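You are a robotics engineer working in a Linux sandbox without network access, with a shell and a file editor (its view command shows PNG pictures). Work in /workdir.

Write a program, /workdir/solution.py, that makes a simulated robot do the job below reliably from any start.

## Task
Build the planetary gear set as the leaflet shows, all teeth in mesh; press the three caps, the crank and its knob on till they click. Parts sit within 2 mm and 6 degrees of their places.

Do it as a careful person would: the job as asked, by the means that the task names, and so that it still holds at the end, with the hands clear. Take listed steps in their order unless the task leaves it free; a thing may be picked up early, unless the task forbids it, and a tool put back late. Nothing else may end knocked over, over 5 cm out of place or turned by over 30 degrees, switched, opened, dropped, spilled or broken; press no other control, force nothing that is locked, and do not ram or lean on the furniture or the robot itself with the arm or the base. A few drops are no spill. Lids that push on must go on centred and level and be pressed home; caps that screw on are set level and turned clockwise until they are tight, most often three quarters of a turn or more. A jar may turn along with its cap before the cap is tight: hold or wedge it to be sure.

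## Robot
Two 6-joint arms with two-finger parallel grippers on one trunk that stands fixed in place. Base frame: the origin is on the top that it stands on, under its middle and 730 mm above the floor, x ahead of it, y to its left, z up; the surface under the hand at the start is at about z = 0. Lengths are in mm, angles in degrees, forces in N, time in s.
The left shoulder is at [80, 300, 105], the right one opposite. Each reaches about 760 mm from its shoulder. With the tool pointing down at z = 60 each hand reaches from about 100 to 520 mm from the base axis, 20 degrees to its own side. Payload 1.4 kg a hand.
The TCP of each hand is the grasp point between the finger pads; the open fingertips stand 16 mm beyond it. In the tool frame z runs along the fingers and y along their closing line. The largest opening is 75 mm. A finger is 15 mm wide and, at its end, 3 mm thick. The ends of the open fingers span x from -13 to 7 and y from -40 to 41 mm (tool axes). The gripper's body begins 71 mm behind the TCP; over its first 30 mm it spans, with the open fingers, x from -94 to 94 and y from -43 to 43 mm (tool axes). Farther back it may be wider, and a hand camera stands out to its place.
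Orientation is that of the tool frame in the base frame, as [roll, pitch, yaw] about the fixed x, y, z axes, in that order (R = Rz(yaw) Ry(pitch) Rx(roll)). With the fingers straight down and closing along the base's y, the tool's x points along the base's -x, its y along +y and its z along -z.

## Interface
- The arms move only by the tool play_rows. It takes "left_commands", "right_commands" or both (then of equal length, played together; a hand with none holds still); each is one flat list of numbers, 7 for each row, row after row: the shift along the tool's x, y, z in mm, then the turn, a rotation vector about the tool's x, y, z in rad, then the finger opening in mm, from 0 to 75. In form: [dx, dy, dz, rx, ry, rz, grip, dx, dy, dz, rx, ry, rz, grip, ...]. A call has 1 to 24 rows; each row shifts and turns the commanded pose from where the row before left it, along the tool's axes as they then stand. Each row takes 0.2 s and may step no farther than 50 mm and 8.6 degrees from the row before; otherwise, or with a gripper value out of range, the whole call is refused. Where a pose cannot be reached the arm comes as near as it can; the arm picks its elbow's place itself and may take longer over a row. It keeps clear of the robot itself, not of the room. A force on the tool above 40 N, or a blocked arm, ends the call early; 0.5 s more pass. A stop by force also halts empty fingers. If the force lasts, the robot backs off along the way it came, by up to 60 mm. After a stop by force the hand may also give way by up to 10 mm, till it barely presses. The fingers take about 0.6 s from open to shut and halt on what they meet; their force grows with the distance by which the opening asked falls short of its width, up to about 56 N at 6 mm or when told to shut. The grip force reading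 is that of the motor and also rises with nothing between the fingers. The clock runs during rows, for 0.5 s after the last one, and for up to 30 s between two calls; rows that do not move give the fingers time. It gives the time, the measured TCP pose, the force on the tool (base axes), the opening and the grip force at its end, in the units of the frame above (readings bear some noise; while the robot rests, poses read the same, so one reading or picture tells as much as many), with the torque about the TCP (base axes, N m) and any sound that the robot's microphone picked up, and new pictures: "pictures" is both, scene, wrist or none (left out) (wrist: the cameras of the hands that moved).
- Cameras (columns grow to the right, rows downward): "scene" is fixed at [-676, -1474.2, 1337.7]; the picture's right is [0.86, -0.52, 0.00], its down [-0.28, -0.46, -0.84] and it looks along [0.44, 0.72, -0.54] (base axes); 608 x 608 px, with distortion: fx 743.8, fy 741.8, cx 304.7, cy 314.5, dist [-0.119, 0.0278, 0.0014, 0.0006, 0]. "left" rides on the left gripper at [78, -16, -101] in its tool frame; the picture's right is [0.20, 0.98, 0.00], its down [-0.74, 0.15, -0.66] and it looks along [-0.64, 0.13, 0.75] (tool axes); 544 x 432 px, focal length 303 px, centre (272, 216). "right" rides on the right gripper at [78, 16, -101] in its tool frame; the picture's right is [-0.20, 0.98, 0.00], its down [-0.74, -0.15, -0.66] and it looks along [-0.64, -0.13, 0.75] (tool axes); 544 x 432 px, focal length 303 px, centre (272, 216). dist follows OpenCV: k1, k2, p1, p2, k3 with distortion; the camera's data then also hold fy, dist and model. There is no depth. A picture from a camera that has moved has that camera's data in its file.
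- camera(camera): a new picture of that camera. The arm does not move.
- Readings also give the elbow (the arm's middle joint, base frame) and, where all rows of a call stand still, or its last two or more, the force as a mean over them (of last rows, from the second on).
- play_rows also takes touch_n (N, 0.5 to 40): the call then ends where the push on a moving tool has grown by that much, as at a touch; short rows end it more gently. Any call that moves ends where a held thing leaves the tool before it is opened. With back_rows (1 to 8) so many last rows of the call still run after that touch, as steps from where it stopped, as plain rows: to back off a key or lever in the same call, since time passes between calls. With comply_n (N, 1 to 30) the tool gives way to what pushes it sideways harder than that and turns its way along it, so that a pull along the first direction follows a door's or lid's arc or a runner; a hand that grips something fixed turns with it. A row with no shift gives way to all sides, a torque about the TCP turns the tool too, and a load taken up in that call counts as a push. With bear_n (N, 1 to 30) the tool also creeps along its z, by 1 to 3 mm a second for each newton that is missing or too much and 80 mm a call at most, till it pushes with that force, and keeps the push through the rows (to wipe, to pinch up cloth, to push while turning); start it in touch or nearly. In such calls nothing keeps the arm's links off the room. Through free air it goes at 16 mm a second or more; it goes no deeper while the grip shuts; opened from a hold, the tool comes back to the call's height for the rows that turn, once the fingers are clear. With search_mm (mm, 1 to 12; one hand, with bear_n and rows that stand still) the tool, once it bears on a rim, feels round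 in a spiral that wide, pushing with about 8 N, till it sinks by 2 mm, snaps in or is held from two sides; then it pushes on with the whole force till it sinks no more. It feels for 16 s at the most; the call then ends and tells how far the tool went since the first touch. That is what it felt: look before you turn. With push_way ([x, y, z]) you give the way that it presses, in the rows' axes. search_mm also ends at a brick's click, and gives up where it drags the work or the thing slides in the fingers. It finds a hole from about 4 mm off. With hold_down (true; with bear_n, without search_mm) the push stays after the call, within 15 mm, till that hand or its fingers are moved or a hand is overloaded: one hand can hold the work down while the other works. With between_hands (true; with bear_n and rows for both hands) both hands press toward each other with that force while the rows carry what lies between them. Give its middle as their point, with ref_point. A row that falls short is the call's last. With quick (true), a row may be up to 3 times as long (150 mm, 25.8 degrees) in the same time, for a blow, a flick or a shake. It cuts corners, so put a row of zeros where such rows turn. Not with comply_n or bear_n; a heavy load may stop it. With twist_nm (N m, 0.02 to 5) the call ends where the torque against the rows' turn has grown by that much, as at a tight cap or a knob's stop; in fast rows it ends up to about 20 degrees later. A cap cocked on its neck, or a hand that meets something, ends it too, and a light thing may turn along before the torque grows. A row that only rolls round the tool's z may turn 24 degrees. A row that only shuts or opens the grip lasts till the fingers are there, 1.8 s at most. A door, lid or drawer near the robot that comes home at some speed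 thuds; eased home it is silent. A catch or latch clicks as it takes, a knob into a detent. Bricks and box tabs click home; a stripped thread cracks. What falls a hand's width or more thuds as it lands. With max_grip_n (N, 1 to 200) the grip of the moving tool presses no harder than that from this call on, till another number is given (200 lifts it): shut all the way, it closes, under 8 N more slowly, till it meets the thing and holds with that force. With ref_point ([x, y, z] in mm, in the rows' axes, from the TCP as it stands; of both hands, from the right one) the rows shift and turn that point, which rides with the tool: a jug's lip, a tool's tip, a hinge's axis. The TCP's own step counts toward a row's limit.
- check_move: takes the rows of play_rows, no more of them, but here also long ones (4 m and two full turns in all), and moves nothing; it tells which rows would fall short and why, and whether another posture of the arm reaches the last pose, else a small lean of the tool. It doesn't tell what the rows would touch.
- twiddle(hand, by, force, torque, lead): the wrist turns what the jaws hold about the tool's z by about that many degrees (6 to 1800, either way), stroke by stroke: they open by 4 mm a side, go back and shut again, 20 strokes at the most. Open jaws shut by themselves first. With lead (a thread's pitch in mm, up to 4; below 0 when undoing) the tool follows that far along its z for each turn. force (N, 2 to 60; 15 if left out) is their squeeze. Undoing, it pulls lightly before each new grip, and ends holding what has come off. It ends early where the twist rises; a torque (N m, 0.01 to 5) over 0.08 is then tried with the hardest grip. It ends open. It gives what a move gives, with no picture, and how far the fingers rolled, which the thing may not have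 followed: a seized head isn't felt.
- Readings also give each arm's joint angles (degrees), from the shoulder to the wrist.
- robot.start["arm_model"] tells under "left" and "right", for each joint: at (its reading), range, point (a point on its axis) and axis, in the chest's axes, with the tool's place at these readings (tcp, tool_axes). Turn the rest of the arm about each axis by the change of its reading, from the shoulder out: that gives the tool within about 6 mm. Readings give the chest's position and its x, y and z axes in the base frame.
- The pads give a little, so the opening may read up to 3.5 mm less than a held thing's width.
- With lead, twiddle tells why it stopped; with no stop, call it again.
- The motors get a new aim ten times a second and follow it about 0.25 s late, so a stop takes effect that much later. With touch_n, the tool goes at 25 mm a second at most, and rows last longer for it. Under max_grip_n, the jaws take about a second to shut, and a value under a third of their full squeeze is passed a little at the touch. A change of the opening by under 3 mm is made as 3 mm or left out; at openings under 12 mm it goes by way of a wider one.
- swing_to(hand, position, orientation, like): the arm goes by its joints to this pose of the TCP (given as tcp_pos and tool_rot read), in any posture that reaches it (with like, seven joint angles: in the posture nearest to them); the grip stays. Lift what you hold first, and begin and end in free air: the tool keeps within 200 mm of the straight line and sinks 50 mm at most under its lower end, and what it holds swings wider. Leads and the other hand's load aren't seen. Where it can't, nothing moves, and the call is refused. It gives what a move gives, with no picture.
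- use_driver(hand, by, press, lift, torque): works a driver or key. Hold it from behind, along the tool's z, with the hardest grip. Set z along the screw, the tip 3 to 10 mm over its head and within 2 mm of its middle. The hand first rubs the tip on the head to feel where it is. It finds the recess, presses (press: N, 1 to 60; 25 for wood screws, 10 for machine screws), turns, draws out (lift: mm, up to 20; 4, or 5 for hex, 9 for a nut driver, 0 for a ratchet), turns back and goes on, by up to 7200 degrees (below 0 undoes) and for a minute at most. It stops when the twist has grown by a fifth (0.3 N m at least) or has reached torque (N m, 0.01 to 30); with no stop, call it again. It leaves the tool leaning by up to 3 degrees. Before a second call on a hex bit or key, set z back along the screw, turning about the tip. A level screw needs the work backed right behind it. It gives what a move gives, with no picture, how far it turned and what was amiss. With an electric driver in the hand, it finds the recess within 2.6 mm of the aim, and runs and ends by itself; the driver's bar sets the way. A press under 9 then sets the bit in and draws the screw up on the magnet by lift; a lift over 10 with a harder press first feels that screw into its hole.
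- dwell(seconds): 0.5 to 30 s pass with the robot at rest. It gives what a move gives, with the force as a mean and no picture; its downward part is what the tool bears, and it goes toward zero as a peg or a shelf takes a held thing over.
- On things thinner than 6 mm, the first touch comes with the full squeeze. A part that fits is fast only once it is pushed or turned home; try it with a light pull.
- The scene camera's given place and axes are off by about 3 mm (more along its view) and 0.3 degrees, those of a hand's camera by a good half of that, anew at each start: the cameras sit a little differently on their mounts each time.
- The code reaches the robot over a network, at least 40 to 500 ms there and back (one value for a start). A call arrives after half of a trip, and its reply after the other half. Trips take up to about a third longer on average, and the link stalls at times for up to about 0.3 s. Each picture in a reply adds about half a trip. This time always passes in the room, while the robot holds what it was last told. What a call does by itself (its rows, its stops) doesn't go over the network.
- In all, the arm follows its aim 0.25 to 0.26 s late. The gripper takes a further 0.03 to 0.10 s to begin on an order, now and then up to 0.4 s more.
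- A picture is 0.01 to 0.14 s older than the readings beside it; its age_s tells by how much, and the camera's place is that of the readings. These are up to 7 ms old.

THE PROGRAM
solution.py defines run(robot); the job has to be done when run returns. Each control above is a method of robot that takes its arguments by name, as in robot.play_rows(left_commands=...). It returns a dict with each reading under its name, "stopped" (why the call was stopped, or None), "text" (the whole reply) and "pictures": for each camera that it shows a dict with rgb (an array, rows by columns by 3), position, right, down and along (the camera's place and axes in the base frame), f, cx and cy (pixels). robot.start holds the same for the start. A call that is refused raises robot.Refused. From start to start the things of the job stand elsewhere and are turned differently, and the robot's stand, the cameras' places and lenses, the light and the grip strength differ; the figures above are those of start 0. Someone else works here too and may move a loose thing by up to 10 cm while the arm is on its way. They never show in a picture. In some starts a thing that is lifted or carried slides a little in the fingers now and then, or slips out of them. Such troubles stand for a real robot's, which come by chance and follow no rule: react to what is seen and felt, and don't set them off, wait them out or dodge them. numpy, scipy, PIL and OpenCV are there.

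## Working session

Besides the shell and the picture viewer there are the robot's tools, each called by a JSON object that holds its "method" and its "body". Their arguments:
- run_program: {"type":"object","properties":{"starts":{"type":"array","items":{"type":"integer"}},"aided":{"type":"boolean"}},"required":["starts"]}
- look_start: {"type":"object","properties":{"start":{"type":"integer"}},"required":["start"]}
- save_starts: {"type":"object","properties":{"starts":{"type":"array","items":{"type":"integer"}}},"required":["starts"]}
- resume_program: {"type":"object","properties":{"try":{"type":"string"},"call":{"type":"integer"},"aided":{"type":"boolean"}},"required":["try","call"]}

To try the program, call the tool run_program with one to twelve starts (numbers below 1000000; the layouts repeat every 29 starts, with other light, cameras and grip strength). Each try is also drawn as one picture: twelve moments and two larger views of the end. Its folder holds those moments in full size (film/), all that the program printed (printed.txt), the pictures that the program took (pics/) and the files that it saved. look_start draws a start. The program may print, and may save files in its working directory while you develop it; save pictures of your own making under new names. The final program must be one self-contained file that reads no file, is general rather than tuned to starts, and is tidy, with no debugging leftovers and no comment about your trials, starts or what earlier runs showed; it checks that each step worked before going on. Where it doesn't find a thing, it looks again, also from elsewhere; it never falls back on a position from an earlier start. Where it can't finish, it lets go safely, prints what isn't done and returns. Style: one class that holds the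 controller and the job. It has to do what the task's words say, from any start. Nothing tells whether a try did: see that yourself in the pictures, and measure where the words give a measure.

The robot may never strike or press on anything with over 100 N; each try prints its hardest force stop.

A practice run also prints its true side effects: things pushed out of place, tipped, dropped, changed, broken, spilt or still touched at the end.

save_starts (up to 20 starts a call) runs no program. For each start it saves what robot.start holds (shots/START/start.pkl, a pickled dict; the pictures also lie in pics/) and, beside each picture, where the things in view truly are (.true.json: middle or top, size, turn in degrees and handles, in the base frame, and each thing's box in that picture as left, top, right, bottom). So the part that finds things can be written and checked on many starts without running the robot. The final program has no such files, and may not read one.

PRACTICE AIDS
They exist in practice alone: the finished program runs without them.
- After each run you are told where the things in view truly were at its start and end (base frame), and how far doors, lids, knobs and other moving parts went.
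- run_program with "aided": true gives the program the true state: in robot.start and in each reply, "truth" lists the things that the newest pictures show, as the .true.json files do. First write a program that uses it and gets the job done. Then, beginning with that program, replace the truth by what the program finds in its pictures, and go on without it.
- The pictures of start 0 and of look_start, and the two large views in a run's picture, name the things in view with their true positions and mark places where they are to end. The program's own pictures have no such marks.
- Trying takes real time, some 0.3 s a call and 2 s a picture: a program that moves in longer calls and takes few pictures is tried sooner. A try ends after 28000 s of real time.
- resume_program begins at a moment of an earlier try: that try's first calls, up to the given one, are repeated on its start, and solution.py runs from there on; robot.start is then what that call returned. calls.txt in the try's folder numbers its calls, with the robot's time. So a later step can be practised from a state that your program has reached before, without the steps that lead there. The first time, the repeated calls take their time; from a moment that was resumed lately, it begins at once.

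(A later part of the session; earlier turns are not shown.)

```bash
cd /workdir && cat src/c_vis.py src/d_arm.py
```

```text
# ---------------------------------------------------------------- pictures


def camera_pose(picture):
    left, _, right = np.linalg.svd(np.array([picture["right"], picture["down"], picture["along"]]).T)
    return pose(picture["position"], left @ right)


def develop(picture, whites):
    """A view from a hand's picture.

    The gripper's grey rail gives the white balance. Shade warms it, so a cool one of its whites so far counts.
    """
    rgb, focal = picture["rgb"], np.array([picture["f"], picture.get("fy", picture["f"])])
    centre = np.array([picture["cx"], picture["cy"]]) - 0.5
    if "dist" in picture:
        rgb = cv2.undistort(rgb, np.vstack([np.c_[np.diag(focal), centre], [0, 0, 1]]), np.array(picture["dist"]))
    white = np.median(rgb[398:428, 180:360].reshape(-1, 3), axis=0) + 1
    whites.append(white / white.mean())
    usual = sorted(whites, key=lambda other: other[0] - other[2])[len(whites) // 3]
    return Record(image=(rgb / usual).astype(np.float32), grey=float(np.median(rgb[:200])) + 1, maps={},
                  focal=focal, centre=centre)


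def backdrop(view):
    """The picture with all small things taken out: the colour of the table around each pixel."""
    if "backdrop" not in view.maps:
        size = view.image.shape[1::-1]
        small = cv2.resize(view.image, None, fx=0.25, fy=0.25, interpolation=cv2.INTER_AREA)
        hidden = cv2.resize(view.hidden, small.shape[1::-1], interpolation=cv2.INTER_AREA) > 0
        small = small[tuple(ndimage.distance_transform_edt(hidden, return_distances=False, return_indices=True))]
        window = 2 * int(np.clip(7.5 * view.focal[0] / view.pose[2, 3], 7, 18)) + 1
        view.maps["backdrop"] = cv2.resize(cv2.medianBlur(np.clip(small, 0, 255).astype(np.uint8), window), size)
    return view.maps["backdrop"].astype(np.float32)


def likeness(view, colour):
    """For each pixel, from 0 to 1, how much it looks like the named colour, also under glare."""
    if colour not in view.maps:
        image, table = cv2.GaussianBlur(view.image, (0, 0), 0.7), backdrop(view)
        red, green, blue = cv2.split(image)
        top = np.maximum(np.maximum(red, green), blue) + 8
        low = np.minimum(np.minimum(red, green), blue)
        light = (red + green + blue) / 3 / view.grey
        neutral = ramp(np.maximum(np.maximum(red - blue, (green - red) * 0.9), (blue - red) * 0.7) / top, 0.3, 0.1)

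        def orange():
            warmth, behind = (shades @ np.float32([0.5, 0.5, -1]) for shades in (image, table))
            hue = (red - green) / np.maximum(red - blue, 5)
            plain = ramp((red - blue) / top, 0.62, 0.78)
            standing_out = ramp((warmth - 1.15 * np.maximum(behind, 0)) / top, 0.02, 0.11)
            return (np.maximum(plain, standing_out * ramp((red - blue) / top, 0.25, 0.4))
                    * ramp(hue, 0.26, 0.38) * ramp(hue, 0.95, 0.85))

        def black():
            hue = table - table.mean(axis=2, keepdims=True)
            strength = np.linalg.norm(hue, axis=2) + 1e-3
            brightest = table.max(axis=2) + 8
            darkness = np.take_along_axis(image, table.argmax(axis=2)[..., None], 2)[..., 0] / brightest
            tinted = np.sum(image * hue, axis=2) / strength / top / (strength / brightest + 0.06)
            on_wood = ramp((table[..., 0] - table[..., 2]) / brightest, 0.04, 0.1)
            own = (ramp((top - 8 - low) / (top + 12), 0.5, 0.35)
                   * np.maximum(on_wood, ramp((red - blue) / top, 0.22, 0.1)))
            return np.maximum(ramp(darkness, 0.88, 0.62) * ramp(tinted, 0.75, 0.35), ramp(light, 0.4, 0.2)) * own

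        def yellow():
            strength = (np.minimum(red, green) - blue) / top
            pale = ramp(strength, 0.1, 0.22) * ramp((2 * green - red - blue) / top, 0.08, 0.22) * ramp(light, 0.9, 1.2)
            return np.maximum(ramp(strength, 0.26, 0.5), pale)

        def knob_green():
            behind = np.clip((table[..., 1] - table[..., 2]) / (table.max(axis=2) + 8), 0, 0.16)
            return ramp((green - blue) / top - behind, 0.07, 0.28) * ramp((green - red) / top, 0.08, 0.3)

        rules = {
            "yellow": yellow,
            "red": lambda: ramp(np.minimum(red - 2 * green + blue, red - blue) / top, 0.25, 0.5),
            "blue": lambda: ramp((blue - np.maximum(green, red)) / top, 0.17, 0.36),
            "green": knob_green,
            "orange": orange,
            "vivid orange": lambda: likeness(view, "orange") * ramp((red - blue) / top, 0.52, 0.66),
            "grey": lambda: neutral * ramp(light, 0.1, 0.25),
            "white": lambda: neutral * (0.6 * ramp(light, 0.35, 0.7) + 0.4 * ramp(light, 1.1, 1.7)),
            "black": black,
            "finger": lambda: ramp(light, 1.15, 0.55) * ramp((top - 8 - low) / (top + 12), 0.3, 0.14),
            "mat": lambda: ramp(np.minimum((green - red) / 2, green - blue) / top, 0.0, 0.1),
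            "wood": lambda: ramp(np.minimum(red - green, red - blue) / top, 0.06, 0.16),
        }
        view.maps[colour] = rules[colour]().astype(np.float32)
    return view.maps[colour]


def pixels(view, points):
    """Where points, given in the camera's own axes, show in its picture."""
    return points[..., :2] / np.maximum(points[..., 2:], 5.0) * view.focal + view.centre


def project(view, points):
    return pixels(view, apply(inverse(view.pose), points))


def ground_point(view, pixel, height):
    """Where the line of sight through a pixel comes down to that height."""
    ray = view.pose[:3, :3] @ np.r_[(pixel - view.centre) / view.focal, 1]
    return view.pose[:3, 3] + ray * (height - view.pose[2, 3]) / min(ray[2], -0.02)


def sample(image, places, outside=0.0):
    places = np.asarray(places, np.float32)
    if places.ndim == 2:
        return sample(image, places[:, None], outside)[:, 0]
    return cv2.remap(image, places[..., 0], places[..., 1], cv2.INTER_LINEAR, borderValue=outside)


def cover(view, shape, place):
    """The mask of the pixels that a solid covers."""
    mask = np.zeros(view.image.shape[:2], np.uint8)
    local = inverse(view.pose) @ place
    front = np.sum((inverse(local)[:3, 3] - shape.quads[:, 0]) * shape.facing, axis=1) > 0

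    def corners(points):
        return np.round(np.clip(pixels(view, apply(local, points)), -2000, 2000) * 16).astype(np.int32)

    for quad in corners(shape.quads[front]):
        cv2.fillConvexPoly(mask, quad, 1, shift=4)
    for lid in shape.lids:
        cv2.fillPoly(mask, [corners(loop) for loop in lid], 1, shift=4)
    return mask


def grown(mask, size):
    return cv2.dilate(mask, np.ones((size, size), np.uint8)).astype(np.float32)


def outline(view, shape, place, hidden):
    """The visible outline of a solid: its points (own axes), their pixels and outward normals."""
    local = inverse(view.pose) @ place
    sight = inverse(local)[:3, 3] - shape.points
    rim = np.sum(sight * shape.left, axis=1) * np.sum(sight * shape.right, axis=1) < 0
    points = shape.points[rim]
    spots = pixels(view, apply(local, points))
    along = unit(pixels(view, apply(local, points + 0.1 * shape.along[rim])) - spots)
    normals = np.c_[along[:, 1], -along[:, 0]]
    outward = pixels(view, apply(local, points + 0.1 * (shape.left + shape.right)[rim])) - spots
    normals *= np.where(np.sum(normals * outward, axis=1) < 0, -1, 1)[:, None]
    mask = cover(view, shape, place).astype(np.float32)
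    keep = sample(mask, spots + 2.0 * normals) < 0.3
    for step in (-2.5, 2.5):
        keep &= sample(hidden, spots + step * normals, 1.0) < 0.1
    return points[keep], spots[keep], normals[keep]


def find_edges(view, colour, spots, normals, reach, hidden):
    """Along each normal: how far off the colour's edge lies, in pixels, and how far to trust that."""
    steps = np.arange(-reach - 1.5, reach + 1.6, 0.5)
    lines = spots[:, None] + steps[None, :, None] * normals[:, None]
    profile = sample(likeness(view, colour), lines)
    drop = (profile[:, :-6] - profile[:, 6:]) * (sample(hidden, lines[:, 3:-3], 1.0) < 0.1)
    steps = steps[3:-3]
    best = np.argmax(drop * (1 - 0.5 * (steps / reach) ** 2), axis=1)
    weights = np.maximum(drop, 0) * (np.abs(steps - steps[best, None]) <= 1.5)
    found = weights @ steps / (weights.sum(axis=1) + 1e-6)
    return found, ramp(drop[np.arange(len(best)), best], 0.1, 0.4)


def refine_edges(view, spots, normals, found):
    """Moves each edge to where the pixels are half way between the colours on its two sides."""
    steps = np.linspace(-2.2, 2.2, 11)
    for _ in range(2):
        lines = spots[:, None] + (found[:, None] + steps)[..., None] * normals[:, None]
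        shades = sample(view.image, lines)
        shades = shades - shades[:, -1:]
        span = shades[:, 0]
        span = span - 0.7 * span.mean(axis=1, keepdims=True)
        share = np.einsum("nsc,nc->ns", shades, span)
        share = np.clip(share / (share[:, :1] + 1e-6), -0.2, 1.2)
        found = found + np.clip((share.sum(axis=1) - 5.5) * 0.44, -0.8, 0.8)
    return found


def member(kind, hidden, seat=np.eye(4), play=(0.01, 0.01), home=None):
    """One solid of a group. It may stand off its home by the first play and be turned by the second."""
    return Record(kind=kind, hidden=hidden, seat=seat, play=np.array(play)[[0, 0, 1]],
                  home=seat[:2, 3] if home is None else home, twist=0.0, share=0.0, count=0, total=0)


def edge_equations(view, one, place, reach):
    """How far off the picture's edges lie from a member's outline, and how its pose and play move them."""
    own = place @ one.seat
    points, spots, normals = outline(view, one.kind.shape, own, one.hidden)
    if len(points) < 6:
        return None
    found, trust = find_edges(view, one.kind.colour, spots, normals, reach, one.hidden)
    if reach <= 2:
        found = refine_edges(view, spots, normals, found)
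    world, camera = apply(own, points), inverse(view.pose)
    local, pull = apply(camera, world), view.focal * normals
    gradient = np.c_[pull, -np.sum(pull * local[:, :2], axis=1) / local[:, 2]] / local[:, 2:] @ camera[:3, :3]
    whole = np.c_[gradient, np.radians(np.cross(world - place[:3, 3], gradient))]
    play = np.c_[gradient @ place[:3, :2], np.radians(np.cross(world - own[:3, 3], gradient)) @ own[:3, 2]]
    return whole, np.c_[play, np.ones(len(points))], found, trust


def match(view, members, place, slack, reaches=(6, 4, 2.5, 2, 2), axes=np.eye(3), expected=None):
    """Fits the pose of a group of solids to the edges in the picture.

    slack is the spread of the pose about the expected one: three shifts and three turns, along the
    given axes. Each member has four more unknowns: its play, and a blur that widens its outline.
    The result holds the pose, the share of the outline that agrees with it, and what the picture
    alone tells of the pose: its information matrix and the pull that is left.
    """
    expected = place if expected is None else expected
    frame, size = np.kron(np.eye(2), axes), 6 + 4 * len(members)
    prior = np.diag(np.concatenate([np.zeros(6)] + [np.r_[one.play, 0.12] ** -2.0 for one in members]))
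    bound = np.pad(frame @ np.diag(1 / np.square(slack)) @ frame.T, (0, size - 6))
    for reach in reaches:
        rows = []
        for index, one in enumerate(members):
            equations = edge_equations(view, one, place, reach)
            if equations is not None:
                whole, own, found, trust = equations
                rows.append(np.c_[whole, np.pad(own, ((0, 0), (4 * index, size - 10 - 4 * index))), found, trust,
                                  trust * min(1.0, 40 / len(found)), np.full(len(found), index)])
        if not rows:
            return None
        slopes, (found, trust, worth, owner) = np.vstack(rows)[:, :size], np.vstack(rows)[:, size:].T
        strayed = np.concatenate([offset(place, expected)] + [np.r_[one.seat[:2, 3] - one.home, one.twist, 0]
                                                              for one in members])
        noise, step = max(0.3, reach / 7), np.zeros(size)
        for softness in (4, 3, 2, 1.5, 1.5):
            weights = worth / noise ** 2 / (1 + ((found - slopes @ step) / (softness * noise)) ** 2) ** 2
            normal, right = slopes.T * weights @ slopes + prior, slopes.T * weights @ found - prior @ strayed
            step = np.linalg.solve(normal + bound, right - bound @ strayed)
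        place = nudged(place, step)
        for one, (x, y, twist, _) in zip(members, step[6:].reshape(-1, 4)):
            one.seat, one.twist = shift(x, y) @ one.seat @ spin(2, twist), one.twist + twist
    agrees = (np.abs(found - slopes @ step) < 1.0) & (trust > 0.3)
    for index, one in enumerate(members):
        one.count, one.total = int(agrees[owner == index].sum()), int(np.sum(owner == index))
        one.share = one.count / max(1, one.total)
    left, carry = right - normal @ step, np.linalg.solve(normal[6:, 6:], normal[6:, :6]).T
    return Record(pose=place, share=agrees.mean(), count=int(agrees.sum()), pull=left[:6] - carry @ left[6:],
                  information=normal[:6, :6] - carry @ normal[6:, :6])


def match_grid(view, yaw):
    """Fits the pose of the mat's printed grid, which tells the camera's height and lean very closely.

    The picture is laid flat and cut into tiles; in each, the lines must have the same phase.
    """
    brightness = np.log(view.image.sum(axis=2) + 20)
    mat = np.float32((likeness(view, "mat") > 0.5) & (view.hidden < 0.5))
    place = pose(ground_point(view, view.centre - [0, 30], 0)) @ spin(2, yaw)
    cells = np.moveaxis(np.indices((360, 360, 1)), 0, -1)[:, :, 0] - [180.0, 180, 0]

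    def tiles(values):
        return values.reshape(18, 20, 18, 20, -1).mean(axis=(1, 3)).reshape(18 * 18, -1)

    for reach in (30, 90, 400):
        spots = project(view, apply(place, cells))
        mask, flat = cv2.erode(np.floor(sample(mat, spots)), np.ones((5, 5))), sample(brightness, spots)
        lines = mask * np.clip(flat - cv2.blur(flat * mask, (10, 10)) / (cv2.blur(mask, (10, 10)) + 1e-3), -0.15, 0.15)
        waves = tiles(lines[..., None] * np.exp(-2j * np.pi * cells[..., :2] / GRID_PITCH))
        tile, way = np.nonzero((tiles(mask) > 0.7) & (np.abs(waves) > 0.15 * np.sqrt(tiles(lines ** 2))))
        points, across = apply(place, tiles(cells)[tile]), place[:3, way].T
        rays = points - view.pose[:3, 3]
        across = across - np.outer(np.sum(rays * across, axis=1) / (rays @ place[:3, 2]), place[:3, 2])
        slopes = np.c_[across, np.radians(np.cross(points - place[:3, 3], across))]
        paired = (np.linalg.norm(points[:, None] - points, axis=2) < reach) & (way[:, None] == way)
        one, other = np.nonzero(np.triu(paired, 1))
        if min(np.bincount(way, minlength=2)) < 12 or len(one) < 20:
            return None
        found = np.angle(waves[tile, way][other] / waves[tile, way][one]) * GRID_PITCH / (2 * np.pi)
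        slopes, step = slopes[one] - slopes[other], np.zeros(6)
        noise = np.hypot(*np.linalg.norm(rays, axis=1)[[one, other]]) / 1200
        for softness in (20, 8, 4, 2, 2):
            weights = noise ** -2 / (1 + ((found - slopes @ step) / (softness * noise)) ** 2) ** 2
            normal = slopes.T * weights @ slopes * len(tile) / len(one) / 2
            step = np.linalg.solve(normal + np.diag([1, 1, 0.02, 0.5, 0.5, 0.05]),
                                   slopes.T * weights @ found * len(tile) / len(one) / 2)
        place = nudged(place, step)
    if np.mean(np.abs(found - slopes @ step) < 3 * noise) < 0.75:
        return None
    flat = np.diag([0, 0, 1, 1, 1, 1])
    return Record(pose=place, information=flat @ normal @ flat)


def overlap(view, kind, place, hidden):
    """How well a part's mask and its colour coincide."""
    mask = cover(view, kind.shape, place)
    coloured, free = likeness(view, kind.colour) > 0.4, hidden < 0.5
    inside, around = (mask > 0) & free, (grown(mask, 9) > 0) & free
    return (inside & coloured).sum() / max(1, (inside | around & coloured).sum())


def filled(view, kind, place):
    """How much of the room that a part would take in the picture has its colour."""
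    inside = (cover(view, kind.shape, place) > 0) & (view.hidden < 0.5)
    return likeness(view, kind.colour)[inside].sum() / max(50, inside.sum())


def spills(view, kind, place, former, hidden):
    """How much of a held part at this pose shows its colour where it was not in its former pose."""
    inside = (cover(view, kind.shape, place) > 0) & (hidden < 0.5)
    beyond = inside & (grown(cover(view, kind.shape, former), 3) < 0.5)
    return np.sum(likeness(view, kind.colour)[beyond] > 0.4) / max(200, inside.sum())


def on_table(view, kind, place):
    """How much of what surrounds a part in the picture is green mat or bare wood."""
    mask = cover(view, kind.shape, place)
    around = (grown(mask, 19) > grown(mask, 7)) & (view.hidden < 0.5)
    return np.maximum(likeness(view, "mat"), likeness(view, "wood"))[around].sum() / max(1, around.sum())


def shows(view, kind, place):
    """How much of a part would show in the picture."""
    return np.mean(sample(view.hidden, project(view, apply(place, kind.shape.points[::5])), 1.0) < 0.5)


def guesses(view, kind, leans, blob):
    """The poses on the table, leaning by one of these angles, that explain a blob best."""
    area = blob.sum()
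    centre = np.array(cv2.mean(np.argwhere(blob)[:, None, ::-1].astype(np.float32))[:2])
    scored = []
    for lean in leans:
        rest, period = leaning(kind, lean), 360 if lean else kind.period
        middle = apply(rest, kind.middle)
        for yaw in np.arange(0, period, min(15, period / 4)) if period else [0]:
            spot = ground_point(view, centre, middle[2])
            for _ in range(2):
                place = shift(*spot[:2]) @ spin(2, yaw) @ rest
                mask = cover(view, kind.shape, place) * (view.hidden < 0.5)
                moments = cv2.moments(mask)
                if not 0.45 < area / max(1, moments["m00"]) < 1.6:
                    break
                shown = np.array([moments["m10"], moments["m01"]]) / moments["m00"]
                spot = spot + ground_point(view, centre, middle[2]) - ground_point(view, shown, middle[2])
            else:
                common = np.count_nonzero(mask & blob)
                scored.append((common / (area + moments["m00"] - common) - 0.04 * (lean != leans[0]), place))
    scored.sort(key=lambda pair: -pair[0])
    return [place for score, place in scored[:3] if score > max(0.4, scored[0][0] - 0.1)]


def best_match(view, kind, starts, slack, reaches=(10, 6, 4, 2.5, 2, 2)):
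    """The best fit of a single part from several starting poses, or None if none is convincing."""
    fits = []
    for start in starts:
        fit = match(view, [member(kind, view.hidden)], start, slack, reaches)
        if fit and fit.count >= 10 and fit.share > 0.55 and shows(view, kind, fit.pose) > 0.4:
            common = overlap(view, kind, fit.pose, view.hidden)
            fit.score = fit.share * common
            if common > 0.6:
                fits.append(fit)
            if fit.score > 0.8:
                break
    return max(fits, key=lambda fit: fit.score, default=None)


def detect(view, kind, slack, fallen=False):
    """Fits of all parts of a kind that lie on the table in this view."""
    size, leans, fits = np.ptp(kind.shape.points, axis=0).max(), kind.rests + kind.falls * fallen, []
    for colour in [kind.colour] + ["vivid orange"] * (kind is CRANK):
        mask = ((likeness(view, colour) > 0.4) & (view.hidden < 0.5)).astype(np.uint8)
        for fit in fits:
            mask[grown(cover(view, kind.shape, fit.pose), 5) > 0] = 0
        count, labels, stats, centres = cv2.connectedComponentsWithStats(
            cv2.morphologyEx(mask, cv2.MORPH_OPEN, np.ones((3, 3), np.uint8)))
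        for label in range(1, count):
            distance = np.linalg.norm(ground_point(view, centres[label], 5) - view.pose[:3, 3])
            span = stats[label, 2:4].max() * distance / view.focal[0]
            if stats[label, 4] >= 25 and distance < 620 and 0.5 < span / size < 2.6:
                fit = best_match(view, kind, guesses(view, kind, leans, labels == label), slack)
                fits += [fit] * (fit is not None)
    return fits


def bore_evidence(view, place, hidden):
    """Above zero if the foot of a cap or knob shows its dark bore at this pose, below if it is seen to be closed."""
    facing = unit(place[:3, 3] - view.pose[:3, 3]) @ place[:3, 2]
    inner, outer = (project(view, apply(place, np.c_[circle(radius), np.zeros(24)])) for radius in (1.5, 4.3))
    if facing < 0.3 or sample(hidden, inner, 1.0).max() > 0.1:
        return 0.0
    inner, outer = (sample(view.image[..., 1], spots) + 5 for spots in (inner, outer))
    return (facing - 0.3) * np.clip(math.log(np.median(outer) / np.percentile(inner, 15)) - 0.2, -0.3, 0.3)


def detail_evidence(view, kind, place, hidden):
    """How strongly the picture shows edges where a part's detail has them; NaN if that is hidden."""
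    _, spots, normals = outline(view, kind.detail, place, hidden)
    if len(spots) < 15:
        return np.nan
    inner, outer = sample(view.image, spots - normals), sample(view.image, spots + normals)
    return np.mean(np.sqrt(np.abs(inner - outer).sum(axis=1) / ((inner + outer).sum(axis=1) + 30)))


def twin_evidence(view, kind, place, hidden):
    """How much this picture speaks for each twin of a pose; near pictures count for more."""
    scale = view.focal[0] / np.linalg.norm(place[:3, 3] - view.pose[:3, 3])
    evidence = np.array([bore_evidence(view, place @ twin, hidden) if not kind.period
                         else detail_evidence(view, kind, place @ twin, hidden) for twin in kind.twins])
    return np.nan_to_num(evidence - evidence.mean()) * scale ** 2


# ---------------------------------------------------------------- the arms

SIDES = {"left": 1, "right": -1}
# The joints' ranges and stiffness, and the wrist's place in the tool's axes.
LOWEST = np.array([-148, -88, 24, -88, 2, -118.0])
HIGHEST = np.array([173, 118, 175, 88, 178, 118.0])
STIFFNESS = np.array([80, 80, 80, 10, 10, 10]) * 1000 * np.pi / 180  # N mm per degree
WRIST = np.array([-44, 0, -166.3])
# What the readings miss: six joint offsets, four joints' sag in degrees per N m, the shift and lean of the stand.
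ERROR_SPREAD = np.array([1, 1, 1, 3, 3, 3, 0.1, 0.15, 0.6, 0.5, 1.5, 1.5, 1.5, 0.3, 1])
# A finger's sections: z, back, front and thickness, in the tool's axes.
FINGER = np.array([(-71, -60, 9, 24), (-44.5, -47, 7.7, 19.3), (-13, -26.8, 7, 6.9), (8, -11.8, 6.8, 3.5),
                   (12.2, -7, 7.5, 2), (15, -4.7, 5.2, 1.7)])


def chain(side, joints):
    """The joints' places and axes, and the tool's pose."""
    links = [shift(60, 300 * side, 105) @ spin(2, -side * joints[0]), shift(20) @ spin(1, joints[1]),
             shift(z=264) @ spin(1, joints[2] - 90), shift(245, 0, 60) @ spin(1, joints[3] - 90),
             shift(z=-74) @ spin(0, side * (joints[4] - 90)), spin(2, side * joints[5])]
    frames = np.array(list(accumulate(links, np.matmul)))
    axes = frames[np.arange(6), :3, [2, 1, 1, 1, 0, 2]] * np.array([-side, 1, 1, 1, side, side])[:, None]
    return frames[:, :3, 3], axes, frames[5] @ pose(WRIST) @ DOWN


def joints_for(side, tools):
    """The joint angles for one tool pose or many; NaN where the arm is too short."""
    x, y, z = np.moveaxis(tools[..., :3, 3] + tools[..., :3, :3] @ WRIST - [60, 300 * side, 105], -1, 0)
    bearing = np.arctan2(y, x)
    cos, sin = np.cos(bearing)[..., None], np.sin(bearing)[..., None]
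    link = tools[..., :3, :3] * [-1, 1, -1]
    ahead, across = cos * link[..., 0, :] + sin * link[..., 1, :], cos * link[..., 1, :] - sin * link[..., 0, :]
    pitch = np.arctan2(ahead[..., 2], link[..., 2, 2])
    out, up = np.hypot(x, y) - 20 + 74 * np.sin(pitch), z + 74 * np.cos(pitch)
    forearm = math.hypot(245, 60)
    bend = (out ** 2 + up ** 2 - 264 ** 2 - forearm ** 2) / (2 * 264 * forearm)
    bend = np.arccos(np.where(np.abs(bend) <= 1, bend, np.nan))
    shoulder = np.arctan2(out, up) - np.arctan2(forearm * np.sin(bend), 264 + forearm * np.cos(bend))
    elbow = bend + math.atan2(60, 245)
    return np.degrees(np.stack([-side * bearing, shoulder, elbow, pitch + np.pi - shoulder - elbow,
                                np.pi / 2 - side * np.arcsin(np.clip(across[..., 2], -1, 1)),
                                side * np.arctan2(across[..., 0], across[..., 1])], -1))


def bending(side, joints):
    """How the first ten of an arm's errors turn its joints in this posture."""
    places, axes, tool = chain(side, joints)
    centres = np.vstack([(places[1:4] + places[2:5]) / 2, places[4], apply(tool, [-35, 0, -100])])
    weights = np.array([1.47, 0.98, 0.47, 0.4, 0.9])[:, None] * [0, 0, -9.81e-3]
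    torques = [np.cross(centres[j - 1:] - places[j], weights[j - 1:]).sum(axis=0) @ axes[j] for j in range(1, 5)]
    return np.c_[np.eye(6), np.eye(6)[:, 1:5] * torques]


def give(side, tool):
    """How far the joints and the tool lag behind their aim, for each newton that the fingertips press down."""
    places, axes, tool = chain(side, joints_for(side, tool))
    levers = np.cross(axes, apply(tool, [0, 0, 13]) - places)
    strain = -1.06 * levers[:, 2] / STIFFNESS
    return strain, np.linalg.norm(np.radians(strain) @ levers)


def fingers(opening):
    return solid(*[loft(*[(box(back, front, *sorted([way * opening / 2, way * (opening / 2 + thick)])), z)
                          for z, back, front, thick in FINGER]) for way in (1, -1)], spacing=2)


def finger_balls(narrow, wide):
    """Balls (x, y, z, radius) on the skin of the room that the fingers take between two openings."""
    balls = []
    for z in (15.3, 12, 8, 2, -5, -13, -24, -36, -50):
        back, front, thick = (np.interp(z, FINGER[:, 0], FINGER[:, k]) for k in (1, 2, 3))
        balls += [(x, way * y, z, 0 if z > -10 else 2) for x in np.linspace(back, front, 3 if z > 10 else 4)
                  for y in (narrow / 2, wide / 2 + thick) for way in (1, -1)]
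    return np.array(balls)


def body_balls(side):
    """Balls that fill the gripper's body, its camera and the wrist."""
    rail = [(x, y, -83, 13) for x in (-82, -45, -5) for y in (-45, 0, 45)]
    return np.array(rail + [(-44, 0, -115, 45), (-44, 0, -166, 48), (87, -18 * side, -112, 24),
                            (45, -10 * side, -115, 18)], float)


def distances(points, posts):
    """How far each point is from the nearest post; below zero inside one."""
    x, y, z = np.moveaxis(points[..., None].astype(np.float32), -2, 0)
    posts = posts.astype(np.float32)
    beside = np.abs(np.hypot(x - posts[:, 0], y - posts[:, 1]) - posts[:, 2]) - posts[:, 3]
    above = z - posts[:, 4]
    return np.where(np.minimum(beside, above) > 0, np.hypot(beside, above), np.maximum(beside, above)).min(axis=-1)
```

```bash
cd /workdir && cat src/e_job.py
```

```text
# ---------------------------------------------------------------- the job

# How high the hand comes in over a loose part; how much wider than a part the fingers open to take it, and to let go.
LIFT, GAPE, SLACKEN = 45.0, 14.0, 6.0
# The effort of putting a part down to grip it anew; how many tries in a row may bring no part home.
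RELAY_COST, PATIENCE = 6, 18
# The share of each lag that is made up for on the way up or down.
SIDEWAYS = np.array([0.5, 0.5, 0, 0.5, 0.5, 0.5])
# The map of the free room over the table.
CELL, GRID_START, GRID_SIZE = 8.0, np.array([-80, -720, 0]), (112, 181, 42)
# The robot's own mast, shoulders and foot plates; the layer over the table that a travelling hand keeps out of.
ROBOT_POSTS = np.array(discs([(0, 0)], 60, 800) + discs([(60, 300), (60, -300)], 66, 220)
                       + discs([(60, y) for y in (-370, -230, 230, 370)], 45, 20), float)
LOW_AIR = (0, 0, 0, 2000, 32)
# How far a part may be from where it is expected: before the calibration, after it, and in a close look.
ROUGH, FAIR, FINE = (20, 20, 12, 3, 3, 15), (8, 8, 3, 1.2, 1.2, 15), (4, 4, 0.4, 0.25, 0.25, 8)
# Postures to look from: distance and bearing from the shoulder (outward above zero), the hand's turn, the opening.
OUTLOOKS = [(300, 12, 0, 75), (335, -15, 0, 0), (335, -42, 0, 0), (270, -66, 0, 0), (200, -42, 0, 75),
            (170, -50, -40, 75), (135, -8, 0, 0), (170, 20, 25, 75), (230, 35, 0, 75)]
PARKING = (230, 35)
# Where a part that misses its pin is set down next: along the line of sight, and across it.
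PECKS = np.array([(0, 0), (-1.3, 0), (1.3, 0), (0, 1.2), (0, -1.2), (-2.6, 0), (2.6, 0), *circle(2.4, 4, start=45)])


class Setback(Exception):
    """A step did not work out; the job may go on from a new look."""


class Lost(Setback):
    """Something has to be looked for all over the table."""


class Awkward(Setback):
    """The part has to be gripped anew."""


class GearBuilder:
    """Surveys the table, then fetches, fits and checks the parts one by one."""

    def __init__(self, robot):
        self.robot = robot
        self.arms = [Record(name=name, side=side, errors=np.zeros(len(ERROR_SPREAD)), stand=np.eye(4), grip=75.0,
                            held=None, parked=False, whites=[]) for name, side in SIDES.items()]
        self.take_readings(robot.start)
        for arm in self.arms:
            arm.aim = arm.read
            arm.mount = inverse(arm.read) @ camera_pose(robot.start["pictures"][arm.name])
        self.base, self.mat = None, Record(pose=np.eye(4))
        self.loose, self.fitted, self.sightings, self.shunned, self.refuted = [], [], [], [], []
        self.room = np.full(GRID_SIZE, 500.0)
        self.surveys, self.clicks, self.trued, self.upset = 0, 0, False, set()

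    # ------------------------------------------------------------ moving

    def take_readings(self, reply):
        self.reply = reply
        for arm in self.arms:
            rotation = Rotation.from_euler("xyz", reply[f"{arm.name}_tool_rot"], degrees=True).as_matrix()
            arm.read, arm.opening = pose(reply[f"{arm.name}_tcp_pos"], rotation), reply[f"{arm.name}_opening"]
            arm.force, arm.moment = np.array(reply[f"{arm.name}_wrist_force"]), np.array(reply[f"{arm.name}_moment"])

    def tool(self, arm, joints=None):
        """Where the tool truly is, now or at these joint readings."""
        joints = joints_for(arm.side, arm.read) if joints is None else joints
        return arm.stand @ chain(arm.side, joints + bending(arm.side, joints) @ arm.errors[:10])[2]

    def joints_to_read(self, arm, tool):
        """The joint readings at which the tool is truly at this pose."""
        joints = true = joints_for(arm.side, inverse(arm.stand) @ tool)
        if np.isnan(true).any():
            raise Setback(f"a pose is beyond the {arm.name} arm")
        for _ in range(2):
            joints = true - bending(arm.side, joints) @ arm.errors[:10]
        return joints

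    def play(self, arm, path):
        """Moves the arm's aim through poses, given as they would read; tells why it stopped, if it did."""
        rows = []
        for before, after in zip([arm.aim] + path, path):
            step = offset(after, before)
            count = math.ceil(max(np.linalg.norm(step[:3]) / 40, np.linalg.norm(step[3:]) / 8, 1))
            for k in range(count):
                row = inverse(nudged(before, step * k / count)) @ nudged(before, step * (k + 1) / count)
                rows.append(np.r_[row[:3, 3], np.radians(turn_vector(row)), arm.grip])
        arm.aim = path[-1]
        for first in range(0, len(rows), 24):
            commands = {f"{arm.name}_commands": np.concatenate(rows[first:first + 24]).tolist()}
            try:
                self.take_readings(self.robot.play_rows(**commands))
            except self.robot.Refused as refusal:
                arm.aim = arm.read
                return str(refusal)
            self.clicks += any(sound in self.reply["text"] for sound in ("snap", "click"))
            if self.reply["stopped"] or "out of reach" in self.reply["text"]:
                arm.aim = arm.read
                return self.reply["stopped"] or "out of reach"
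        return None

    def glide(self, arm, tool, stride=10.0, lasting=0.0):
        """Moves the tool straight to a true pose, allowing for the share of the present lag that will last."""
        goal = chain(arm.side, self.joints_to_read(arm, tool))[2]
        step = offset(nudged(goal, lasting * offset(arm.aim, arm.read)), arm.aim)
        count = math.ceil(max(np.linalg.norm(step[:3]) / stride, np.linalg.norm(step[3:]) / 4, 1))
        return self.play(arm, [nudged(arm.aim, step * (k + 1) / count) for k in range(count)])

    def settle(self, arm, tool, tolerance=0.5):
        """Corrects the lag of the soft joints until the tool is at a true pose; backs off from what is in the way.

        A share of each lag is taken to be lasting, so that the aim comes to be where the arm rests.
        """
        sag = np.zeros(6)
        for count in range(15):
            step = offset(tool, self.tool(arm))
            if math.hypot(*step[:2]) < tolerance and abs(step[2]) < 2 * tolerance and np.linalg.norm(step[3:]) < 0.6:
                return
            if count > 9 and np.linalg.norm(step[:3]) < 0.5 * (count - 8):
                return
            if self.glide(arm, tool, lasting=0.6 if count < 4 else 0.35):
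                sag = np.zeros(6)
                break
            lag = offset(arm.read, arm.aim)
            pressing = arm.force[2] > 9 and (sag + lag)[2] > 5
            if pressing or np.linalg.norm((sag + lag)[:3]) > 12 or "leant on" in self.reply["text"]:
                break
            arm.aim, sag = nudged(arm.aim, 0.12 * lag), sag + 0.12 * lag
        arm.aim = nudged(arm.aim, -sag)
        self.glide(arm, shift(z=8) @ self.tool(arm))
        self.check_hold(arm)
        self.shunned.append((arm, tool))
        raise Setback(f"something is in the way of the {arm.name} hand")

    def set_grip(self, arm, opening):
        arm.grip = float(np.clip(opening, 0, 75))
        self.play(arm, [arm.aim])

    def press(self, arm, force):
        """Pushes straight down with the fingertips and eases off again; the soft joints are the spring.

        An arm that lags by more than 150 mm counts as blocked and springs back, which would pull a held part off.
        """
        joints = joints_for(arm.side, arm.read)
        strain = np.clip(joints + force * give(arm.side, arm.read)[0], LOWEST + 1, HIGHEST - 1) - joints
        lag = math.dist(chain(arm.side, joints + strain)[2][:3, 3], arm.read[:3, 3])
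        strain *= min(1, (148 if arm.held else 175) / lag)
        path = [chain(arm.side, joints + share * strain)[2] for share in np.linspace(0.2, 1, int(force / 2.5))]
        if not self.play(arm, path + path[-1:] * 3):
            self.play(arm, path[-2::-2] + path[:1])
            self.play(arm, [arm.read])

    def rise(self, arm, height):
        """Lifts the tool straight up, as far toward that height as the arm allows."""
        goals = [shift(z=share * height) @ self.tool(arm) for share in (1, 0.8, 0.6, 0.4, 0.2)]
        for goal in goals:
            if self.margins(arm, goal).min() > 1:
                self.glide(arm, goal, 8, SIDEWAYS)
                if self.regain_aim(arm, 0):
                    self.glide(arm, goal, 8)
                return

    @staticmethod
    def regain_aim(arm, share):
        """Takes a share of a small lag to be lasting; a large lag with no load means that the aim has shifted."""
        lag = offset(arm.read, arm.aim)
        large = np.linalg.norm(lag * [1, 1, 1, 3, 3, 3]) > 10
        shifted = large and abs(arm.force[2]) < 6 and np.linalg.norm(arm.moment) < 0.18
        arm.aim = nudged(arm.aim, (0.9 * shifted if large else share) * lag)
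        return shifted

    def travel(self, arm, joints):
        """Takes the arm to these joint readings by the lowest way that is clear; the other arm parks first."""
        for other in self.arms:
            if other is not arm and self.surveys:
                self.park(other)
        arm.parked = False
        posts = np.vstack([self.posts(arm.held), LOW_AIR])
        self.get_clear(arm, posts)
        ends = (joints_for(arm.side, arm.read), joints)
        wanted = np.minimum(self.clearances(arm, [self.tool(arm, end) for end in ends], posts).min(axis=0) - 1, 14)
        routes = [np.array(start + end[::-1]) for start in self.ways_out(arm, ends[0])
                  for end in self.ways_out(arm, ends[1])]
        lengths = [np.cumsum(np.r_[0, np.abs(np.diff(route, axis=0) * [1.3, 1.3, 1.3, 1, 1, 0.7]).max(axis=1) + 1e-6])
                   for route in routes]
        best, best_gap = None, -np.inf
        for route, length in sorted(zip(routes, lengths), key=lambda pair: pair[1][-1]):
            count = math.ceil(length[-1] / (2.6 if arm.held else 3.4)) + 1
            share = np.arange(1, count + 1) / count
            along = length[-1] * (share - 0.4 * np.sin(2 * np.pi * share) / (2 * np.pi))
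            postures = np.array([np.interp(along, length, column) for column in route.T]).T
            gap = (self.clearances(arm, [self.tool(arm, posture) for posture in postures], posts) - wanted).min()
            if gap > best_gap:
                best, best_gap = postures, gap
            if gap >= 0:
                break
        stopped = self.play(arm, [chain(arm.side, posture)[2] for posture in best])
        self.check_hold(arm)
        if stopped:
            self.shunned.append((arm, self.tool(arm, joints)))
            raise Setback(f"the {arm.name} arm did not get there ({stopped})")
        self.regain_aim(arm, 0.3)

    def get_clear(self, arm, posts):
        """Lifts the hand straight up if it, or its load, is still down among the things."""
        heights = np.arange(0, 61, 10)
        gaps = self.clearances(arm, [shift(z=height) @ self.tool(arm) for height in heights], posts)[:, 0]
        if gaps[0] < min(5, gaps.max() - 2):
            self.rise(arm, heights[np.argmax(gaps >= min(8, gaps.max()))])

    def ways_out(self, arm, joints):
        """Ways from a posture up into free air, as lists of postures."""
        ways = [[joints]]
        higher = joints_for(arm.side, shift(z=30) @ chain(arm.side, joints)[2])
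        if np.all((higher > LOWEST + 1) & (higher < HIGHEST - 1)):
            ways.append([joints, higher])
        drawn_in = np.r_[joints[0], 0, 93, 80, 90, joints[5]]
        return ways + [ways[-1] + [ways[-1][-1] + share * (drawn_in - ways[-1][-1])] for share in (0.25, 0.55, 1)]

    def outlook(self, arm, distance, bearing, yaw=0):
        """The joint readings that hold the hand high over the table, its camera looking down and ahead."""
        x, y = circle(distance, 1, 60, 300, bearing)[0]
        tool = tool_at(x, arm.side * y, min(160, 120 + distance / 5), arm.side * (bearing + yaw), distance / 28 - 5)
        return joints_for(arm.side, tool)

    def park(self, arm):
        if not arm.parked:
            arm.parked = True
            self.travel(arm, self.outlook(arm, *PARKING))
            arm.parked = True

    def oversee(self, arms, part):
        """Takes the handiest of these arms to where its camera has a part in full view; tells which."""
        tools = np.array([tool_at(*middle_of(part)[:2], height, yaw, pitch) @ shift(aside)
                          for height in (100, 135) for aside in (-15, 70)
                          for yaw in range(0, 360, 15) for pitch in (-10, 0, 10, 20, 30)])
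        tools = tools[self.gaps(tools, np.vstack([finger_balls(0, 75), body_balls(0)]), ROBOT_POSTS)[1] > 15]
        flatness = ramp(unit(tools[:, :3] @ [78, 0, -101, 1] - middle_of(part))[:, 2], 0.85, 0.5)
        costs = np.array([self.effort(arm, tools, (0, 75), 0, self.posts(arm.held)) + 3 * arm.parked + 8 * flatness
                          + np.linalg.norm(tools[:, :3, 3] - middle_of(part), axis=1) / 10 for arm in arms])
        if not np.isfinite(costs).any():
            raise Lost(f"no hand can have a close look at the {part.kind.name}")
        hand, index = np.unravel_index(np.argmin(costs), costs.shape)
        arm = arms[hand]
        arm.grip = arm.grip if arm.held else 75.0
        self.travel(arm, self.joints_to_read(arm, tools[index]))
        return arm

    # ------------------------------------------------------------ keeping clear

    def posts(self, without=None):
        parts = [self.base] * (self.base is not None) + self.fitted + self.loose
        return np.vstack([ROBOT_POSTS] + [posts_of(part.kind, self.place_of(part))
                                          for part in parts if part is not without])

    def place_of(self, part):
        return self.base.pose @ part.seat if among(part, self.fitted) else part.pose

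    def gaps(self, tools, balls, posts):
        """For each tool pose, how far the balls stay from the table and the posts, and from all else."""
        points = np.einsum("nij,bj->nbi", tools[:, :3, :3], balls[:, :3]) + tools[:, None, :3, 3]
        low, high = points.min(axis=(0, 1))[:2], points.max(axis=(0, 1))[:2]
        reach = (posts[:, 2] + posts[:, 3] + balls[:, 3].max() + 30)[:, None]
        near = np.all((posts[:, :2] > low - reach) & (posts[:, :2] < high + reach), axis=1)
        hard = np.minimum(points[..., 2], distances(points, posts[near]) if near.any() else np.inf)
        return (hard - balls[:, 3]).min(axis=1), (self.free_room(points) - balls[:, 3]).min(axis=1)

    def free_room(self, points):
        """How far each point is from what is not the job's."""
        cells = np.moveaxis((points - GRID_START) / CELL, -1, 0)
        return ndimage.map_coordinates(self.room, cells, order=1, mode="nearest")

    def motor_room(self, arm, tools):
        """For each tool pose, the free room round the motor that stands out ahead of the wrist."""
        wrists = tools[:, :3, 3] + tools[:, :3, :3] @ WRIST
        across = np.cross(wrists - [60, 300 * arm.side, 0], [0, 0, 1])
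        return self.free_room(wrists + 60 * unit(np.cross(across, tools[:, :3, 2]))) - 35

    def clearances(self, arm, tools, posts):
        """For each tool pose, how far the hand and its load stay from the posts, and from all else."""
        balls = [finger_balls(*sorted([arm.opening, max(arm.grip, arm.opening * (arm.held is not None))])),
                 body_balls(arm.side)]
        if arm.held:
            points = arm.held.kind.shape.points
            balls.append(np.pad(apply(arm.in_hand, points[::max(1, len(points) // 70)]), ((0, 0), (0, 1))))
        hard, soft = self.gaps(np.array(tools), np.vstack(balls), posts)
        return np.c_[hard, np.minimum(soft, self.motor_room(arm, np.array(tools)))]

    def margins(self, arm, tools):
        """How far each joint stays from its ends at these true tool poses."""
        joints = joints_for(arm.side, inverse(arm.stand) @ tools) - arm.errors[:6]
        return np.nan_to_num(np.minimum(joints - LOWEST, HIGHEST - joints), nan=-99)

    def effort(self, arm, tools, openings, lift, posts):
        """The cost of working at each tool pose, coming from so far above it; infinite where it can't be done."""
        shape, tools = tools.shape[:-2], tools.reshape(-1, 4, 4)
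        margins = np.minimum(self.margins(arm, tools), self.margins(arm, shift(z=lift) @ tools))
        usable = (margins.min(axis=1) > 2.5) & (np.abs(tools[:, 2, 1]) < 0.15) & (tools[:, 2, 2] < -0.3)
        cost, tools = np.full(len(tools), np.inf), tools[usable]
        if len(tools):
            tips, tips_room = self.gaps(tools, finger_balls(*openings), posts)
            body, body_room = self.gaps(tools, body_balls(arm.side), posts)
            room = np.min([tips_room, body_room, self.motor_room(arm, tools)], axis=0)
            total = ((np.degrees(np.arccos(np.minimum(-tools[:, 2, 2], 1))) / 22) ** 2
                     + 4 * ramp((margins[usable] * [1, 1, 1, 2.5, 1, 1]).min(axis=1), 16, 2) ** 2
                     + 2 * ramp(tips, 3, 0.5) ** 2 + 6 * ramp(body, 22, 2) ** 2 + (np.maximum(22 - room, 0) / 7) ** 2)
            for other, tool in self.shunned:
                apart = (np.linalg.norm(tools[:, :3, 3] - tool[:3, 3], axis=1) / 80
                         + np.linalg.norm(tools[:, :3, :3] - tool[:3, :3], axis=(1, 2)) / 0.9)
                total += 5 * (other is arm) * ramp(apart, 1.5, 0.5)
            cost[usable] = np.where((tips > 0.3) & (body > 2) & (room > -22), total, np.inf)
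        return cost.reshape(shape)

    # ------------------------------------------------------------ looking

    def look(self, arm):
        """A picture from a hand that has come to rest, with the joint readings that belong to it."""
        self.take_readings(self.robot.dwell(seconds=0.5))
        view = develop(self.robot.camera(camera=arm.name)["pictures"][arm.name], arm.whites)
        view.arm, view.joints, view.opening = arm, joints_for(arm.side, arm.read), arm.opening
        self.aim(view)
        return view

    def aim(self, view):
        """Gives a view its pose by the newest calibration, and the mask of what the hand hides in it."""
        view.tool = self.tool(view.arm, view.joints)
        view.pose = view.tool @ view.arm.mount
        mask = cover(view, fingers(view.opening), view.tool)
        view.hand = grown(mask, 5)
        view.hand[250:] = grown(mask, 15)[250:]
        view.hand[325:] = 1
        view.hidden = view.hand
        if view.arm.held:
            load = cover(view, view.arm.held.kind.shape, view.tool @ view.arm.in_hand)
            view.hidden = np.maximum(view.hand, grown(load, 5))

    def calibrate_mount(self, arm, views):
        """Finds how the camera truly sits on the hand, from the fingers' outlines."""
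        steps = []
        for view in views:
            hand = Record(shape=fingers(view.opening), colour="finger")
            below = np.zeros_like(view.hidden)
            below[290:] = 1
            fit = match(view, [member(hand, below)], view.tool, (2, 2, 2, 0.2, 0.2, 0.2), (10, 6, 4, 2.5, 2, 2))
            if fit and fit.share > 0.5 and view.opening > 50:
                steps.append(offset(inverse(fit.pose) @ view.pose, arm.mount))
        if steps:
            arm.mount = nudged(arm.mount, np.median(steps, axis=0))
```

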